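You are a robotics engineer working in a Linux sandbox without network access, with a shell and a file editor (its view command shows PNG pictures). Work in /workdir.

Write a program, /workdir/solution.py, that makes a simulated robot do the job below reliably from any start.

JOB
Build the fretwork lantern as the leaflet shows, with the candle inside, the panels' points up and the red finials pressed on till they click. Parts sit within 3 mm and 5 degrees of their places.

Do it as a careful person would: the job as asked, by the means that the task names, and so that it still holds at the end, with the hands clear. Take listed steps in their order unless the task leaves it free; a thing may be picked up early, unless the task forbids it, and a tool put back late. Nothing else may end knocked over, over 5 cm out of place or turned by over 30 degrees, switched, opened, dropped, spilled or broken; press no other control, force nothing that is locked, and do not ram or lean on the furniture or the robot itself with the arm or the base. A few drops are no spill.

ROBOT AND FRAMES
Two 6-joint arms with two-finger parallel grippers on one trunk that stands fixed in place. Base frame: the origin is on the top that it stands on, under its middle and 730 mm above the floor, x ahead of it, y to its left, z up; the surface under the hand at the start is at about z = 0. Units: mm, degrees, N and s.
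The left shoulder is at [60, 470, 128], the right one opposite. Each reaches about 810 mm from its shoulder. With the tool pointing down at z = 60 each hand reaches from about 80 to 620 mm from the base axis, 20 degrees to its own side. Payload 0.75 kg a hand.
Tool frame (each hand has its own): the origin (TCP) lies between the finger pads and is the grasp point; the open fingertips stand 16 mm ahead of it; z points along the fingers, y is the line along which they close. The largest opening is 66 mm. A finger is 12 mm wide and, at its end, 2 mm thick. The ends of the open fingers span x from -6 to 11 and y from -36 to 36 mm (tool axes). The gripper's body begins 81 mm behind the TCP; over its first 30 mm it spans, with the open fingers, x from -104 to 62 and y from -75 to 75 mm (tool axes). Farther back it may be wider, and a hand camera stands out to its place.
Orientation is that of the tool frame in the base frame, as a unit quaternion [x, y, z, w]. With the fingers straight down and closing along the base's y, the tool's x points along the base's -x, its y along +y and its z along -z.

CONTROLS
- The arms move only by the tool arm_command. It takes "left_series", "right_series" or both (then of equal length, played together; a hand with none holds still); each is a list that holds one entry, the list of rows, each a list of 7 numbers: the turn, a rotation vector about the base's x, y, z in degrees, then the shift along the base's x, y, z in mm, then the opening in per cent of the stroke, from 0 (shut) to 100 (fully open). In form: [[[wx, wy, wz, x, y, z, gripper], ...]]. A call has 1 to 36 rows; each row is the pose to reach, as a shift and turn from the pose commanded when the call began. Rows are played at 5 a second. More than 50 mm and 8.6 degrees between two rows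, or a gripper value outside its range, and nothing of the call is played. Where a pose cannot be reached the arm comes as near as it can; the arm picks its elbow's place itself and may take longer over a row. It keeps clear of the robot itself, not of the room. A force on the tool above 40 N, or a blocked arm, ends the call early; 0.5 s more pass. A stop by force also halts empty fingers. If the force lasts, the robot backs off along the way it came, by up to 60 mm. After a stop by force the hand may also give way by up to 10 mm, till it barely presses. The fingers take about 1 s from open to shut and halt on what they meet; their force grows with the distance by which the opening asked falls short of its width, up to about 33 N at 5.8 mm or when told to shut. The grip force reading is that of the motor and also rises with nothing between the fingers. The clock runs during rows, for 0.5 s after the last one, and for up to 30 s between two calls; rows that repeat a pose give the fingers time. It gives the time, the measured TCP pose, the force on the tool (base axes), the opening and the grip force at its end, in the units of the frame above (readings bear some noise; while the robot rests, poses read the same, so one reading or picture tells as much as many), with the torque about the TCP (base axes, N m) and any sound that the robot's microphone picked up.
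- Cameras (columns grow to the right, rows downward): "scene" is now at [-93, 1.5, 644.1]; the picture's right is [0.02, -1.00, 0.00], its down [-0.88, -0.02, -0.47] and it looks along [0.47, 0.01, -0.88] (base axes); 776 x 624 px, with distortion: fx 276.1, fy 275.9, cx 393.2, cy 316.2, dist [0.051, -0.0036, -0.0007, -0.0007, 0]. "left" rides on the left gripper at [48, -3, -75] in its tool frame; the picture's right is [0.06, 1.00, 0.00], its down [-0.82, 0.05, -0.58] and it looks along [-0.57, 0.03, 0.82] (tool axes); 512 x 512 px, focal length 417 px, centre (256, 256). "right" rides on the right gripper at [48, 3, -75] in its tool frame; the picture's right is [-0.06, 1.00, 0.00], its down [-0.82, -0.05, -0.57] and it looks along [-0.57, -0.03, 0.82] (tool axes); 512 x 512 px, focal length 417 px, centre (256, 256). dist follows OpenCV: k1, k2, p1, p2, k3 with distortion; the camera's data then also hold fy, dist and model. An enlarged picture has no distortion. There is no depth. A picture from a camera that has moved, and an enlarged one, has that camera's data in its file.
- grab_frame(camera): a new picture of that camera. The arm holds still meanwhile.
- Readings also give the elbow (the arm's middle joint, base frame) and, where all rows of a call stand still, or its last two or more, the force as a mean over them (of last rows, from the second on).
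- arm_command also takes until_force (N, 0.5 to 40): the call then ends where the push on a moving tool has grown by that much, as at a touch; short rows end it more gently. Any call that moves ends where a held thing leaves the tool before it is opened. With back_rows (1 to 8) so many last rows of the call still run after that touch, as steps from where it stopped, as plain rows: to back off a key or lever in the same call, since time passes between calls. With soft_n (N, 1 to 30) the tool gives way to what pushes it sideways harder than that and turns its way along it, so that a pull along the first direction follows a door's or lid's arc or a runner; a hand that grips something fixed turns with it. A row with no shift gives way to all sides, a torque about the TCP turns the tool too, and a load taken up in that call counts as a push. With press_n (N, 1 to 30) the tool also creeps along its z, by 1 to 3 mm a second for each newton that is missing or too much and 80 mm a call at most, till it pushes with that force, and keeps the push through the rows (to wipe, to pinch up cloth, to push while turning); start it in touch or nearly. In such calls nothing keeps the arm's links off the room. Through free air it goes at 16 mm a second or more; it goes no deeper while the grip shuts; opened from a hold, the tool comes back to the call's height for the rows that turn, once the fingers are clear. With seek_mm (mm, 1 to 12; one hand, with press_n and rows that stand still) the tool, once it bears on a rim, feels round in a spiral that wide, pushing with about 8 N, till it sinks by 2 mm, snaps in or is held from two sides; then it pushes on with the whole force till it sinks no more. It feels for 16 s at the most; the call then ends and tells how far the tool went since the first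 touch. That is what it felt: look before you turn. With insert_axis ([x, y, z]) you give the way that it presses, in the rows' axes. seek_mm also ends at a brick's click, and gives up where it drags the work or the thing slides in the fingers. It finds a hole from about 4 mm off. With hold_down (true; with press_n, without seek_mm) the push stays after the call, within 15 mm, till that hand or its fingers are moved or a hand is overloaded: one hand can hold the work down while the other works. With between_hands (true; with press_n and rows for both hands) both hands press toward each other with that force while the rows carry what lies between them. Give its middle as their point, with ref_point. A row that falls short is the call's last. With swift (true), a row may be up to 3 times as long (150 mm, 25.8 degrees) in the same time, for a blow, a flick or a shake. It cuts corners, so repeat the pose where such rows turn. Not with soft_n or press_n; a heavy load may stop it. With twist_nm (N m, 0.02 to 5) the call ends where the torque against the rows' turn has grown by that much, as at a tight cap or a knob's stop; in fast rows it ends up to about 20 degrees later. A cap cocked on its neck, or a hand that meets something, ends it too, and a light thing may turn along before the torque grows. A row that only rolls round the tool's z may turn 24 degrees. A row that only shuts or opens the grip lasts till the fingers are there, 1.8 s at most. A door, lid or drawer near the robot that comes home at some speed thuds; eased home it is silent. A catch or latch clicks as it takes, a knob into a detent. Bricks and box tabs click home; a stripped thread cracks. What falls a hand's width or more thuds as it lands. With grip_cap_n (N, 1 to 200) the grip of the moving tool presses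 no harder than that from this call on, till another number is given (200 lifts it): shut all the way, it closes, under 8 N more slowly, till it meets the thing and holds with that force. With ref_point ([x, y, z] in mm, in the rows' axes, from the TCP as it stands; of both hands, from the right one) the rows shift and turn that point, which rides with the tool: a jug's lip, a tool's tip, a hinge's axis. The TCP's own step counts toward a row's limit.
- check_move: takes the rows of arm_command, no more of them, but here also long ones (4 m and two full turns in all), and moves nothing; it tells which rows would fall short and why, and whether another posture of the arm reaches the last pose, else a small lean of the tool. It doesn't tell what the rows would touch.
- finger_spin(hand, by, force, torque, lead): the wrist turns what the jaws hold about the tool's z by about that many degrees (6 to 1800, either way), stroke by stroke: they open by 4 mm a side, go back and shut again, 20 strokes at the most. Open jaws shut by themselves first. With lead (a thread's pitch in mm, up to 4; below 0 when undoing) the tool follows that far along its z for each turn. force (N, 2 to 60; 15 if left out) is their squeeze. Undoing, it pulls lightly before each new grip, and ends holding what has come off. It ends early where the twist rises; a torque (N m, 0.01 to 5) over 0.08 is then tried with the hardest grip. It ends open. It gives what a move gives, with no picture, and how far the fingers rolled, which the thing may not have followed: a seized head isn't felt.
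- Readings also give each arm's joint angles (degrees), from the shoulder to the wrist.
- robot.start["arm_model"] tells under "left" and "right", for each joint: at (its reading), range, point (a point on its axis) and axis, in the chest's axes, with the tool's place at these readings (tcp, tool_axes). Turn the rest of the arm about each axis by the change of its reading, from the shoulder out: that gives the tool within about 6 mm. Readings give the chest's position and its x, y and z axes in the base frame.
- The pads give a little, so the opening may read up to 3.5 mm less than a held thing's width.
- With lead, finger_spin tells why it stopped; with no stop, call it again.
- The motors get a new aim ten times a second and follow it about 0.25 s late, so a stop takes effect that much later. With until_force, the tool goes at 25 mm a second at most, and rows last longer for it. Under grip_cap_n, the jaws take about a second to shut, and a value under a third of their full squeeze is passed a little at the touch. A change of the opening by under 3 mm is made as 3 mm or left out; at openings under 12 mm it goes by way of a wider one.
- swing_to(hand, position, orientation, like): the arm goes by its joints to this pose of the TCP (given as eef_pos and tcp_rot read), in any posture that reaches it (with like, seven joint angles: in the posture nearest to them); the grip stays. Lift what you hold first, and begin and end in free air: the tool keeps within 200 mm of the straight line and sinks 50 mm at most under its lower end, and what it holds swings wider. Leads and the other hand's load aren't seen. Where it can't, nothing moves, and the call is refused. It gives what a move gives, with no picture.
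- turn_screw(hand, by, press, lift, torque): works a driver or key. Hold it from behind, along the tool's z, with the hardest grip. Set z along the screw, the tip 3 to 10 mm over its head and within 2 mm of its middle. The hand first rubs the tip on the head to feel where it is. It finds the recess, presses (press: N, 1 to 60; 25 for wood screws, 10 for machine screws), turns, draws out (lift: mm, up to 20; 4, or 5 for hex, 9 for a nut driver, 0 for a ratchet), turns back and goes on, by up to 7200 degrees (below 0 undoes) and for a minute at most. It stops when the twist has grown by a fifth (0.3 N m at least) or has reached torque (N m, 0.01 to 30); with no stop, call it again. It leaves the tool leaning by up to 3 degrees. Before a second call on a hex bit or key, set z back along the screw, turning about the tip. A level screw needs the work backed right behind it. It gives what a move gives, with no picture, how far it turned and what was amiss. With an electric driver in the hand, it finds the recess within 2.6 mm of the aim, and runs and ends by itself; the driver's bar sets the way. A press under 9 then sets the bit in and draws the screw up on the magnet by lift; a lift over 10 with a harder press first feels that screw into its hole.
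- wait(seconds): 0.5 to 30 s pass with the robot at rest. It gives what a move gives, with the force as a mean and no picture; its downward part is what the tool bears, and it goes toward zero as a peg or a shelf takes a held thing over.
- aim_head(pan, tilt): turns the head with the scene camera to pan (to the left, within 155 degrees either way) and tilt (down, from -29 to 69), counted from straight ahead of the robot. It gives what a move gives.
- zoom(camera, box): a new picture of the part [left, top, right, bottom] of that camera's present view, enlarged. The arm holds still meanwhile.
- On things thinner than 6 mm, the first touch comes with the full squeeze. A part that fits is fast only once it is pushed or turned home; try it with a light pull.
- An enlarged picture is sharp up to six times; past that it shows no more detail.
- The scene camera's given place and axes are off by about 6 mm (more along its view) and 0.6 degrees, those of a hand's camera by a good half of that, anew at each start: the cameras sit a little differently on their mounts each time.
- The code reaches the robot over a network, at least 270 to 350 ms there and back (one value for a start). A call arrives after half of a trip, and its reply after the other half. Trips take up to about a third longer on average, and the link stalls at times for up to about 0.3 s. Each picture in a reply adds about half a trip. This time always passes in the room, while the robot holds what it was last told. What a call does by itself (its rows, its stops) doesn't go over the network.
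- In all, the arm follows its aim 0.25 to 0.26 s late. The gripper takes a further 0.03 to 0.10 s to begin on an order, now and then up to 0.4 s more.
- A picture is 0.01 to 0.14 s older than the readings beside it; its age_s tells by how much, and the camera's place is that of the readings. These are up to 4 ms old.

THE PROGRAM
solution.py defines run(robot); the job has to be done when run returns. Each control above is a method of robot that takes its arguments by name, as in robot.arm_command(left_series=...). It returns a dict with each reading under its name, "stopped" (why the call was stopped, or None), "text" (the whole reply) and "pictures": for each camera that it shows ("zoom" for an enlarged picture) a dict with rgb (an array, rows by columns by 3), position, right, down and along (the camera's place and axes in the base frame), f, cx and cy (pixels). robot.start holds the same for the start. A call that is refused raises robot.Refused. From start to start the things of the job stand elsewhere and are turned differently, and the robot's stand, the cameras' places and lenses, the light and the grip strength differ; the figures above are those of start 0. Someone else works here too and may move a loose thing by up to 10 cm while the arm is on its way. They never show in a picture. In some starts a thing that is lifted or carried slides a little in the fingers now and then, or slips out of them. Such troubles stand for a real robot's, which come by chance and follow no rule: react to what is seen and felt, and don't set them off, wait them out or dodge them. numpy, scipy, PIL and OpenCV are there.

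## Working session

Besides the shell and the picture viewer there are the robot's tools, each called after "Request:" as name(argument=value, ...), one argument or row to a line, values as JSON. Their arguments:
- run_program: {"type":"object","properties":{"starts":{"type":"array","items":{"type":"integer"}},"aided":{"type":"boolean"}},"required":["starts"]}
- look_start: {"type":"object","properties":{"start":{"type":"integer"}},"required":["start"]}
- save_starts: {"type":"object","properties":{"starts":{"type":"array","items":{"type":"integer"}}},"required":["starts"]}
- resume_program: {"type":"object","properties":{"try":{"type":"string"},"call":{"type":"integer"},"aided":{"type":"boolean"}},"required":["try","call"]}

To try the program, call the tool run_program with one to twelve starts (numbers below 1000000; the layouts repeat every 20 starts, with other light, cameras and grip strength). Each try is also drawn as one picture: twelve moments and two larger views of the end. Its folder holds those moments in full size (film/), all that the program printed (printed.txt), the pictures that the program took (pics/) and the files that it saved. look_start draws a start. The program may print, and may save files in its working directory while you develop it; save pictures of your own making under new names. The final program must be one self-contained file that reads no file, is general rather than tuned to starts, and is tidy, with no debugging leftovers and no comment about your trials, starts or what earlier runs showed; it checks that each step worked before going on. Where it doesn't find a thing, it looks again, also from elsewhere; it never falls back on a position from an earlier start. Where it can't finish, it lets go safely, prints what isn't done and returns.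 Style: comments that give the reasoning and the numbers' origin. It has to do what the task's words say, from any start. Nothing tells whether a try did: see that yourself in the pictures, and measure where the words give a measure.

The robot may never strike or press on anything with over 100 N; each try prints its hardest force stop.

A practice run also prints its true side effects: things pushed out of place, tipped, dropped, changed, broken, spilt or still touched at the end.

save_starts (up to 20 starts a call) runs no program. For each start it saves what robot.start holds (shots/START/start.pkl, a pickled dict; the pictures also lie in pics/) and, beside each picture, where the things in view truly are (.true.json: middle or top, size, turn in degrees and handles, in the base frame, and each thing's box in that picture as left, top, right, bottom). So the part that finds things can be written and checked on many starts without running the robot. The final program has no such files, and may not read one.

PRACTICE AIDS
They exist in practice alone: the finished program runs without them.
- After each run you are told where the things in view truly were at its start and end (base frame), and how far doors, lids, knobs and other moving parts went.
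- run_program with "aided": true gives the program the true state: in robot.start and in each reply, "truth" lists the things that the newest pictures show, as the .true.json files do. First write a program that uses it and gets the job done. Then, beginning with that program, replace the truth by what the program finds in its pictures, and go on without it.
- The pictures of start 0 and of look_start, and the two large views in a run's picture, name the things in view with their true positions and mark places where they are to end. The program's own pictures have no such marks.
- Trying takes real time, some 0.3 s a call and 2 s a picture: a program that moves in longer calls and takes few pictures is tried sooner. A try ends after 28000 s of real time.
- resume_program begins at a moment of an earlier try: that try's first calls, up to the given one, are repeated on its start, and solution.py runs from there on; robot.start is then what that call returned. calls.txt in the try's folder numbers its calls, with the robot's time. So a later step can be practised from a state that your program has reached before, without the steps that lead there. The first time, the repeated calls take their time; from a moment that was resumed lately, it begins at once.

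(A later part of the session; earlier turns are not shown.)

```bash
cd /workdir && sed -n 1990,2490p solution.py
```

```text
        """For a thing that has tumbled: a plan to let go of it so nearly upright that it stands, or else lying so
        that the next grasp can bring it to one of goals or stand it up. One grasp turns it by 100 degrees at most."""
        kind, holds = thing.kind, thing.kind.holds + steep_holds(thing.kind)
        tilts = [*filter(kind.rights_itself, (0, 15, 30, 45)), tilt_of(kind.rests[1].pose)]
        *standing, lying = self.tipped_poses(thing, goals, rise, tilts)
        best = next(filter(None, (self.plan(thing, poses, 12, holds, tight) for poses in standing)), None)
        if best or not self.plan(thing, lying, 12, holds, tight):
            return best
        for pose in lying[np.argsort(self.onward(kind, lying, goals, rise))]:
            first, laid = self.plan(thing, [pose], 12, holds, tight), Thing(kind, pose, thing.rest)
            second = first and (self.plan(laid, goals, rise) or self.plan(laid, standing[-1], 12, holds))
            if second:
                first.cost += second.cost
                best = first if best is None or first.cost < best.cost else best
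                if best.cost < 2 * self.RELAY:
                    break
        return best

    def fetch(self, things, goals, rise, holds=None):
        """Takes one of the things in a grasp that serves for one of goals, by way of a free spot if need be."""
        for thing in things:
            if not thing.sure:
                self.examine(thing)
        for _ in range(7):
            direct = list(filter(None, (self.plan(thing, goals, rise, holds) for thing in things)))
            plans, tumbled = direct.copy(), [thing for thing in things if thing.tumbled]
            if all(plan.cost > 2 * self.RELAY for plan in direct):
                plans += filter(None, (self.plan_relay(thing, goals, rise) for thing in things))
            if not plans:
                plans += filter(None, (self.plan_righting(t, goals, rise, tight=False) for t in tumbled))
            if not plans:
                plans = direct = list(filter(None, (self.plan(t, goals, rise, holds, tight=True) for t in things)))
            if not plans:
                plans = list(filter(None, (self.plan_righting(t, goals, rise, tight=True) for t in tumbled)))
            if not plans:
                raise Trouble(f"neither arm can bring the {things[0].kind.name} to its place")
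            plan = min(plans, key=lambda p: p.cost)
            if self.take(plan, self.lift(plan.thing)):
                if plan in direct:
                    return plan.arm
                self.set_down(plan.arm, plan.goal)
        raise Trouble(f"the {things[0].kind.name} can't be got hold of")

    def station(self, arm, goals, rise):
        """Of the held part's poses at goals, the best one for the way that it is held now."""
        kind = arm.load.kind
        goal = best_station(Room(arm, self.solids(), kind.opening), kind, goals, inv(arm.hold), rise, tight=True)[1]
        if goal is None:
            raise Trouble(f"the {kind.name} can't be put in its place as it is held")
        return goal

    def is_shut_in(self, thing):
        """Whether the lantern, once it stands, will keep the hands from a part that they must lean over it to take."""
        solids = self.solids(but=[self.foot] + [other for other in self.loose() if other.kind.round])
        tower = [(box((-72, 72), (-72, 72), (0, EAVES + 45)), self.site)]
        plans = [make_plan(self.arms, solids + more, thing, 12, [thing.pose], 12) for more in ([], tower)]
        return plans[0] and (plans[1] is None or plans[1].cost > plans[0].cost + 2 * self.RELAY)

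    def plan_aside(self, thing):
        """A plan that takes a small part out of the lantern's way, if it is in it."""
        kind = thing.kind
        late = kind in (FINIAL, COWL)           # these are taken when the lantern stands
        if not (kind.round and self.in_the_way(thing, self.site) or late and self.is_shut_in(thing)):
            return None
        if not thing.sure:
            self.examine(thing)
        goals, rise = shifted(self.site @ kind.seats, kind.proud * UP), self.rise(kind)
        return self.plan_relay(thing, goals, rise) or thing.tumbled and self.plan_righting(thing, goals, rise, False)

    def clear_site(self):
        for _ in range(12):
            plan = next(filter(None, map(self.plan_aside, self.loose())), None)
            if plan is None:
                return
            if self.take(plan, self.lift(plan.thing)):
                self.set_down(plan.arm, plan.goal)

    def on_site(self, within):
        """Whether the foot is within so many millimetres, and as many degrees, of its site."""
        turn = wrap(yaw_of(self.foot.pose) - yaw_of(self.site), 90)
        return apart(self.foot.pose, self.site) < within and abs(turn) < within and tilt_of(self.foot.pose) < 4

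    def blockers(self):
        """The small parts that stand where the foot is to go."""
        return [thing for thing in self.loose() if thing.kind.round and self.beside(thing, self.site) < 5]

    def place_foot(self):
        """Clears the site and brings the foot there; and again if it stands badly once the arms are calibrated
        on it, or if someone moves it while it is bare."""
        self.needed(FOOT)
        if self.built() or self.placed and self.on_site(8):
            return
        if self.busy and (self.busy.load is not self.foot or self.blockers()):
            self.put_back(self.busy)
        for _ in range(3):
            if not self.busy:
                self.clear_site()
            if self.blockers() and not self.on_site(3):
                self.choose_site(fixed=self.blockers())
                continue
            if self.busy or not self.on_site(3):
                arm = self.busy or self.fetch([self.foot], [self.site], 12)
                self.set_down(arm, self.station(arm, [self.site], 12))
            self.calibrate_all()
            self.hunt_all()
            self.choose_site()
            if self.on_site(3):
                break
        self.site = self.foot.pose
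        self.clear_site()
        self.placed = True

    # -- putting parts in --
    def guides(self, kind, place):
        return [g for g in self.built(self.GUIDES.get(kind, FOOT)) if apart(g.place, place) < 70]

    def post_lookout(self, arm, kind, place):
        """Brings the other hand's camera to where it sees the held part from the side. The hand's own camera
        looks along the pads, and can hardly tell how a part has swung between them."""
        other = next((other for other in self.ready if other is not arm), None)
        if other is None or self.lookout:
            return
        mouth = shifted(self.foot.pose @ place, (kind.entry + 2) * UP)
        marks, across = apply(mouth, np.vstack([kind.tips, kind.core])), arm.tool[:3, 1]
        weights = np.r_[np.full(len(kind.tips), 1 / len(kind.tips)), np.full(len(kind.core), 1 / len(kind.core))]
        screens = self.solids() + arm.solids(arm.readings(shifted(arm.tool, (mouth - arm.carried)[:3, 3])))
        room = self.room(other, also=arm.solids(arm.readings(shifted(arm.tool, -self.rise(kind) * UP))))

        def price(q):
            eye = other.camera_at(q)[:3, 3]
            return (strain(other, other.tool_at(q), 0) / 4 - 2 * abs(unit(mouth[:3, 3] - eye) @ across)
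                    + weights @ hidden(eye, marks, screens, 0.0))

        choice = other.viewpoints([mouth[:3, 3] - 0.5 * kind.entry * UP], 280, 440)[:200]
        choice = [q for q in sorted(choice, key=price)[:40] if np.isfinite(price(q)) and room.at(q, 50.0) >= 50.0]
        if choice:
            q = min(choice, key=lambda q: price(q) + weights @ hidden(self.head.eye, marks, other.solids(q), 5.0) / 2)
            self.go(other, q)
            self.lookout = other

    def watch(self, arm, kind, place):
        """Pictures from the hand, the lookout and the head, which tell how the lantern stands.
        What is left of each camera's error is taken out by fitting the lantern in its picture."""
        parts = [part for part in self.built() if KIT.index(part.kind) < KIT.index(kind) and not part.kind.round]
        lantern, others = self.lantern(parts), self.solids(but=[self.foot] + parts)
        point = apply(self.foot.pose @ place, 0.5 * kind.entry * UP)
        views = [arm.look(), self.head_shot(point)]
        if self.lookout:
            views.insert(1, self.lookout.look(point))
            views[1].screens += arm.solids()
        if arm.load:
            arm.load.pose = arm.carried
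            others += arm.load.solids()
        fit = fit_pose(views[-1:], lantern, self.foot.pose, [1.5, 1.5, 0.03, 0.02, 0.02, 1.0], others, tries=500)
        if fit.support > 0.6 and fit.count > 40:
            self.put(self.foot, upright(shifted(fit.pose, -fit.pose[2, 3] * UP)))
        sigma = [0.7, 0.7, 0.5, 0.1, 0.1, 0.15]
        fits = [fit_pose([view], lantern, self.foot.pose, sigma, others, tries=400) for view in views]
        found = [(view, fit) for view, fit in zip(views, fits) if fit.support > 0.55 and fit.count > 20]
        if not found:
            raise Trouble("the lantern isn't where it was")
        for view, fit in found:
            view.correct(self.foot.pose @ inv(fit.pose))
        views[0].slack = 16 * fits[0].covariance[:3, :3]        # a fit to a few edges is four times worse than it says
        return views

    def mouth(self, views, kind, place):
        """A part's pose as it first touches its place, allowing for how the parts that guide it stand just now;
        and how far these have been pushed apart, each from their middle."""
        T, guides, splay = shifted(place, kind.entry * UP), self.guides(kind, place), 0.0
        if guides:
            points = np.array([[*(g.place if g.kind is POST else T)[:2, 3], T[2, 3]] for g in guides])
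            moved = []
            for guide, point in zip(guides, points):
                fit = self.fit(views, guide, [guide.pose], [0.4, 0.4, 0.1, 0.4, 0.4, 0.1 if guide.kind.round else 0.8])
                seat = inv(self.foot.pose) @ fit.pose if fit.support > 0.7 else guide.seat
                moved.append(apply(seat @ inv(guide.place), point) - point)
            levers = points - T[:3, 3]
            turn = np.cross(levers, moved)[:, 2].sum() / ((levers ** 2).sum() + 1.0)
            T = nudged(T, np.r_[np.mean(moved, axis=0)[:2], 0, 0, 0, np.degrees(turn)])
            splay = lengths((moved - np.mean(moved, axis=0))[:, :2]).max()
        return self.foot.pose @ T, splay

    def take_aim(self, arm, place, turn):
        """Looks at the held part and at its place. Returns its pose as it first touches that, the guides' splay,
        how far each of its tips is from there, and where the arm's readings put it, less where it is seen."""
        thing, kind = arm.load, arm.load.kind
        views = self.watch(arm, kind, place)
        self.see_load(arm, views, 0.5)
        mouth, splay = self.mouth(views, kind, place)
        tips = apply(thing.pose, kind.tips)
        offset = (apply(arm.carried, kind.tips) - tips).mean(axis=0)
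        return mouth @ turn, splay, tips - apply(mouth @ turn, kind.tips), offset

    def enter(self, arm, place, turn):
        """Gets the held part's tips into their holes. The arm lands within about half a millimetre of its aim, which
        is all the play there is, so it touches down lightly, looks, and tries again with the miss taken out.
        Returns where the arm's readings put the part, less where it is seen."""
        kind = arm.load.kind
        middle, bias, planned = kind.tips.mean(axis=0), np.zeros(3), arm.hold
        for attempt in range(10):
            if attempt == (0 if kind is PANEL else 3):
                self.post_lookout(arm, kind, place)
            mouth, _, miss, offset = self.take_aim(arm, place, turn)
            if norm(difference(arm.hold, planned)[3:]) > 8:
                raise Trouble(f"the {kind.name} has swung round in the fingers")
            T = shifted(mouth, offset + bias) @ inv(arm.hold)
            if attempt == 0 and kind is PANEL:          # there are only 2 mm between its ends and the pins
                arm.settle(shifted(T, (PIN + 6) * UP), apply(arm.hold, middle), within=1.0, tries=2)
            arm.slide(shifted(T, 5 * UP), pace=4)
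            arm.settle(shifted(T, 5 * UP), apply(arm.hold, middle), within=0.7, tries=2)
            for push in (4.5, 7.5, 10.5):       # the joints may also stick short of their aim, with nothing touched
                arm.slide(shifted(T, -push * UP), pace=1.5, free=False)
                if arm.tool[2, 3] - T[2, 3] < -2.8 or arm.pressure > 1.5:
                    break
            _, splay, miss, offset = self.take_aim(arm, place, turn)
            # A panel reaches only 4.4 mm into each groove: where one end pushes its post over, the other slips out.
            if miss[:, 2].max() < -2.0 and norm(miss.mean(axis=0)[:2]) + (splay if kind is PANEL else 0) < 2.7:
                return offset
            bias -= 0.4 * np.clip(miss.mean(axis=0), -1.5, 1.5) * (1, 1, 0)
            arm.slide(shifted(arm.tool, (5 - min(miss[:, 2].min(), 0)) * UP), pace=3, free=False)
        raise Trouble(f"the {kind.name} won't go into its place")

    def lower(self, arm, place, goal):
        """Lowers the part to the goal in stages, each checked, and leans on it with 5 to 10 N if it sticks.
        The soft arm presses with about 0.7 N for each millimetre by which its aim lies beyond."""
        thing, kind = arm.load, arm.load.kind
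        for stage in np.r_[np.arange(arm.carried[2, 3] - goal[2, 3] - 14, 10, -28), 0]:
            near = stage + (4.0 if stage else 2.0 + kind.proud)
            for push in (0.0 if stage else 3.0, 8.0, 14.0):
                arm.slide(shifted(goal, (stage - push) * UP) @ inv(arm.hold), pace=3, free=False)
                if arm.carried[2, 3] - goal[2, 3] < near:
                    break
                self.see_load(arm, self.watch(arm, kind, place), 0.5)       # it may only have slid in the fingers
                if apart(thing.pose, self.foot.pose @ place) > 4 or tilt_of(thing.pose) > 5:
                    raise Trouble(f"the {kind.name} has caught on something")
                if thing.pose[2, 3] - place[2, 3] < near:
                    break
            else:
                if stage or thing.pose[2, 3] - place[2, 3] > 0.3 * kind.entry:      # else it will drop home by itself
                    raise Trouble(f"the {kind.name} sticks on its way in")

    def bring(self, kind, place):
        """Fetches a part, lowers it into its place and lets go of it."""
        goals, rise = [shifted(self.foot.pose @ place, kind.proud * UP)], self.rise(kind) - kind.proud
        misfits = [thing for thing in self.loose(kind) if apart(thing.pose, goals[0]) < 15]
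        arm = self.busy or self.fetch(misfits or self.needed(kind), goals, rise)
        thing, goal = arm.load, self.station(arm, goals, rise)
        turn = inv(goals[0]) @ goal
        self.go(arm, arm.joints_for(shifted(goal, rise * UP) @ inv(arm.hold)))
        arm.snapped = False
        offset = self.enter(arm, place, turn)
        self.lower(arm, place, shifted(self.foot.pose @ place @ turn, offset))
        thing.place = thing.seat = place
        thing.done = kind is FINIAL and arm.snapped
        self.leave(arm)
        return thing

    def sits(self, thing):
        """Looks whether a part sits in its place: in the hand's and the head's picture together,
        or else in either alone, since the two may disagree by a millimetre."""
        kind, place = thing.kind, thing.place
        views = self.watch(min(self.arms, key=lambda arm: apart(arm.tool, self.foot.pose)), kind, place)
        middle, sigma = kind.core.mean(axis=0), [1.0, 1.0, 1.0, 0.7, 0.7, 0.1 if kind.round else 1.0]
        for some, enough in ((views, 0.8), (views[1:], 0.7), (views[:1], 0.7)):
            fit = self.fit(some, thing, [shifted(self.foot.pose @ place, kind.proud * UP)], sigma)
            seat = inv(self.foot.pose) @ fit.pose
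            if (fit.support > enough and fit.count > 25 and tilt_of(seat) < 4
                    and norm(apply(seat, middle) - apply(place, middle)) < 3.0 + kind.proud):
                thing.pose, thing.seat = fit.pose, seat
                return not (kind is POST and self.face(thing, views))
        return False

    def press_on(self, finial):
        """Presses a finial on with the end of the shut fingers, since it would slide in their grip.
        It clicks at 10 to 20 N."""
        ways = []
        for arm, lean in itertools.product(self.ready, (0, 10, -10, 20, -20, 30, -30)):
            R, point = pointing(0, lean), TIP + (5.5 * np.sign(lean), 0, 0)         # the end's lowest point
            touch = frame(FINIAL_HEIGHT * UP - R @ point, R)
            room = Room(arm, self.solids(but=[finial]), 0.0)
            price, pose = best_station(room, FINIAL, [upright(finial.pose)], touch, 15)
            if pose is not None:
                ways.append((price + (lean / 10) ** 2 + apart(arm.tool, pose) / 200, arm, point, pose @ touch))
        if not ways:
            raise Trouble("neither arm can press on the finial")
        _, arm, point, T = min(ways, key=lambda way: way[0])
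        self.use(arm)
        self.go(arm, arm.joints_for(shifted(T, 15 * UP)), opening=0.0)
        arm.snapped = False
        arm.slide(shifted(T, 5 * UP), pace=4)
        arm.settle(shifted(T, 5 * UP), point, within=1.0, tries=3)
        arm.slide(T, pace=2, free=False)
        for force in range(9, 37, 3):
            arm.bear(arm.readings(T), point, force)
            if arm.snapped or arm.pressure > 27:      # the robot stops at 40 N
                break
        finial.done = arm.snapped
        arm.bear(arm.readings(T), point, 0)
        arm.draw_back(20)
        if not finial.done:
            raise Trouble("the finial didn't click")

    def install(self, kind, place):
        """Fills a place; tried again, it goes on from where it got to."""
        self.place_foot()
        thing = next((part for part in self.built(kind) if np.allclose(part.place, place)), None)
        thing = thing or self.bring(kind, place)
        if not thing.done and not self.sits(thing):
            self.use(None)          # the hand may have been in the head's way
            if not self.sits(thing):
                view = self.head_shot(thing.pose[:3, 3])
                thing.pose = self.fit([view], thing, [thing.pose], [2, 2, 5, 3, 3, 2], 2500).pose
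                thing.seat = thing.place = None
                raise Trouble(f"the {kind.name} doesn't sit in its place")
        if kind is FINIAL and not thing.done:
            self.press_on(thing)
        thing.done = True

    # -- parts out of reach --
    def strays(self):
        """The small parts that neither hand could take, even with nothing else on the table."""
        stood = {thing: Thing(thing.kind, frame([*thing.pose[:2, 3], 0]), thing.kind.standing)
                 for thing in self.loose() if thing.kind.round}
        return [thing for thing, same in stood.items() if not make_plan(self.arms, STAND, same, 12, [same.pose], 12)]

    def rakes(self, thing):
        """Poses of a post behind a thing, from which a stroke draws it into reach along a free way.
        The post leans over the thing, which keeps that from tipping."""
        kind = thing.kind
        starts = np.array([frame([*thing.pose[:2, 3], 0], rot_z(a)) for a in ALL_ROUND])
        ways = starts[:, None] @ np.array([frame([x, 0, 0]) for x in np.linspace(-50, self.RAKE - 10, 12)])
        free = self.gaps(ways[..., :3, 3] + 10 * UP, self.solids(but=[thing])).min(axis=1) > kind.radius + 10
        price = np.where(free, handling(self.ready, kind, ways[:, -1], 12).min(axis=1), np.inf)
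        return [start @ frame([-kind.radius - 20, 0, 4]) @ POST.tipped(tilt) @ frame(R=rot_z(roll))
                for start in starts[price < price.min() + 1.5] for tilt in (35, 45) for roll in QUARTERS]

    def rake(self, thing):
        """Draws a thing nearer with a post, which is held high up to reach the farther."""
        goals = self.rakes(thing)
        if not goals:
            raise Deadlock(f"the {thing.kind.name} can't be drawn into reach")
        arm = self.busy or self.fetch(self.loose(POST) or self.built(POST), goals, 30, reaching((0, 0, 88.0), QUARTERS))
        goal = self.station(arm, goals, 30)
        way = unit(goal[:3, 2] * (1, 1, 0))
        self.go(arm, arm.joints_for(shifted(goal, 30 * UP) @ inv(arm.hold)))
        self.see_load(arm, [arm.look()], 0.5)
        if self.room(arm).along(shifted(goal, 30 * UP) @ inv(arm.hold), self.RAKE * way, 0.0) < 0:
            raise Trouble(f"there is no room to draw the {thing.kind.name} nearer")
        for move in (0 * way, self.RAKE * way, (self.RAKE - 10) * way + 30 * UP):
            arm.slide(shifted(goal, move) @ inv(arm.hold), pace=4, free=False)

    def rake_in(self):
        """Borrows a post from the lantern, draws a part that is out of reach nearer with it, and puts it back."""
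        for thing in self.strays()[:1]:
            self.rake(thing)
        for place in self.unfilled(POST):
            self.install(POST, place)
        self.locate()
        for thing in self.strays():
            raise Trouble(f"the {thing.kind.name} is still out of reach")

    # -- when things go wrong --
    def put_back(self, arm):
        """Stands the held thing on a free spot, or puts it back as and where it was taken from, and lets go."""
        thing, kind = arm.load, arm.load.kind
        if not thing.rest.rack:
            spots, price = self.free_spots(thing)
            room = Room(arm, self.solids(), kind.opening)
            for goals in (spots[np.argsort(price)[:40]] @ kind.tipped(0), [thing.home]):
                goal = best_station(room, kind, goals, inv(arm.hold), 12, tight=True)[1]
                if goal is not None:
                    return self.set_down(arm, goal)
            return self.lay_down(arm)
        home = self.station(arm, [thing.home], 28)
        self.go(arm, arm.joints_for(shifted(home, 30 * UP) @ inv(arm.hold)))
        for aside in ((0, 0), (0, 0), (1.5, 0), (-1.5, 0), (0, 1), (0, -1), (3, 0), (-3, 0)):
            self.see_load(arm, [arm.look()], 0.5)
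            above = shifted(home @ frame([*aside, 0]), 24 * UP) @ inv(arm.hold)
            arm.settle(above, apply(arm.hold, kind.tips.mean(axis=0)), within=0.7, tries=3)
            arm.slide(shifted(above, -27 * UP), pace=3, free=False)
            if arm.carried[2, 3] - home[2, 3] < 6:
                return self.leave(arm)
            arm.slide(above, pace=4, free=False)
        raise Trouble(f"the {kind.name} won't go back into its rack")

    def draw_out(self, arm):
        """Lifts the held part clear of the lantern, which it may be pushing aside or tipping.
        If the lantern comes up with it, the part is lowered again and left where it is."""
        kind, start = arm.load.kind, arm.tool
        height = max(kind.seats[0][2, 3] + self.rise(kind) - arm.carried[2, 3], 0)
        if arm.joints_for(shifted(start, height * UP), margin=-1.0) is None:
            return
        if height > self.rise(kind) - kind.entry + 15:
            arm.slide(shifted(start, 15 * UP), pace=2, free=False)
            fit = fit_pose([self.head_shot(self.foot.pose[:3, 3] + EAVES / 2 * UP)], self.lantern(self.built()),
                           self.foot.pose, [6, 6, 4, 3, 3, 3], arm.load_solids(), 6000)
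            if fit.support > 0.65 and (tilt_of(fit.pose) > 3 or fit.pose[2, 3] > 7):
                arm.slide(start, pace=2, free=False)
                self.leave(arm)
                raise Deadlock(f"the {kind.name} is jammed in the lantern")
        arm.slide(shifted(start, height * UP), pace=3, free=False)

    def recover(self):
        """Takes stock: what the fingers still hold, and where everything else is."""
        for arm in self.arms:
            arm.relax()
            if arm.load and arm.opening < min(0.4 * arm.load.kind.width, 3.0):
                self.forget(arm.load)
                arm.load = arm.hold = None
            if not arm.load and arm.asked == 0:
                arm.grip(min(arm.opening + 14, Arm.STROKE))
                arm.draw_back(BACK_OFF)
            if arm.by_mast:
                arm.draw_back(BACK_OFF)
            if arm.load and self.built() and apart(arm.carried, self.foot.pose) < FOOT.radius:
                self.draw_out(arm)
        self.locate()

    def insist(self, step, *arguments):
        """Tries a step till it works, twelve times at the most. Returns whether it did.
        A part that has failed twice in one grasp is put back, to be taken anew."""
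        for attempt in range(12):
            try:
                if attempt:
                    self.recover()
                if self.busy and attempt % 2 == 0:
                    self.put_back(self.busy)
                step(*arguments)
                return True
            except (Trouble, self.robot.Refused, ValueError) as trouble:    # the last from a fit with nothing to go on
                print(f"Trouble: {trouble}.")
                if isinstance(trouble, Deadlock):
                    break
        return False

    # -- the whole of it --
    def find_foot(self):
        self.survey()
        self.needed(FOOT)
        self.calibrate_all()

    def find_kit(self):
        self.survey()
        self.hunt_all()
        self.choose_site()

    def unfilled(self, kind):
        filled = [part.place for part in self.built(kind) if part.done]
        return [place for place in kind.seats if not any(np.allclose(place, other) for other in filled)]

    def fill(self, *kinds):
        return all(self.insist(self.install, kind, place) for kind in kinds for place in self.unfilled(kind))

    def build(self):
        for step in (self.find_foot, self.find_kit, self.place_foot):
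            if not self.insist(step):
                return
        if self.fill(CUP, CANDLE, POST):
            if self.strays():       # once the panels are in, no post can be borrowed
                self.insist(self.rake_in)
            self.fill(POST, PANEL, ROOF, FINIAL, COWL)

    def lay_down(self, arm):
        """Lowers the held thing as it hangs, at a free spot if there is a way to one, and lets go once it bears."""
        spots, price = self.free_spots(arm.load)
        hanging = frame(R=arm.carried[:3, :3])
        hanging[2, 3] = -apply(hanging, arm.load.kind.cloud)[:, 2].min()
        with contextlib.suppress(Trouble):
            goal = self.station(arm, spots[np.argsort(price)[:60]] @ hanging, 12)
            self.go(arm, arm.joints_for(shifted(goal, 12 * UP) @ inv(arm.hold)))
        start = arm.tool
        for down in np.arange(arm.carried[2, 3] - hanging[2, 3] + 2, 0, -8)[::-1]:
            arm.slide(shifted(start, -down * UP), pace=3, free=False)
            if start[2, 3] - arm.tool[2, 3] < down - 6:
                break
        self.leave(arm)

    def finish(self):
        """Empties the hands, in the gentlest way that works, and takes them clear."""
        left = [f"{kind.name} ({len(self.unfilled(kind))})" for kind in KIT[1:] if self.unfilled(kind)]
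        for step in (lambda: left and self.recover(), lambda: self.busy and self.put_back(self.busy),
                     lambda: self.busy and self.lay_down(self.busy), lambda: self.use(self.busy)):
            try:
                step()
            except Trouble as trouble:
                print(f"Trouble: {trouble}.")
        print("Not yet built in: " + ", ".join(left) if left else "The lantern is built.")


def run(robot):
    job = Job(robot)
    try:
        job.build()
    finally:
        job.finish()
```

```bash
cd /workdir && for d in runs/0[0-5]*; do rm -rf $d/pics $d/cp; done; du -sh runs; df -h . | tail -1; grep -n "# dev\|log(\|open(" solution.py | head; md5sum solution.py
```

```text
36G	runs
/dev/vda        252G   38G   45G  46% /
1105:        red, green, blue = cv2.split(np.log((view.smooth + 8) / (table_colour(view) + 8)).astype(np.float32))
1721:            looks = np.dstack([np.log(colours.sum(axis=2) + 10), 3 * warmth(colours)])
44e590fe2946b16c838ca8d6f8fe1562  solution.py
```

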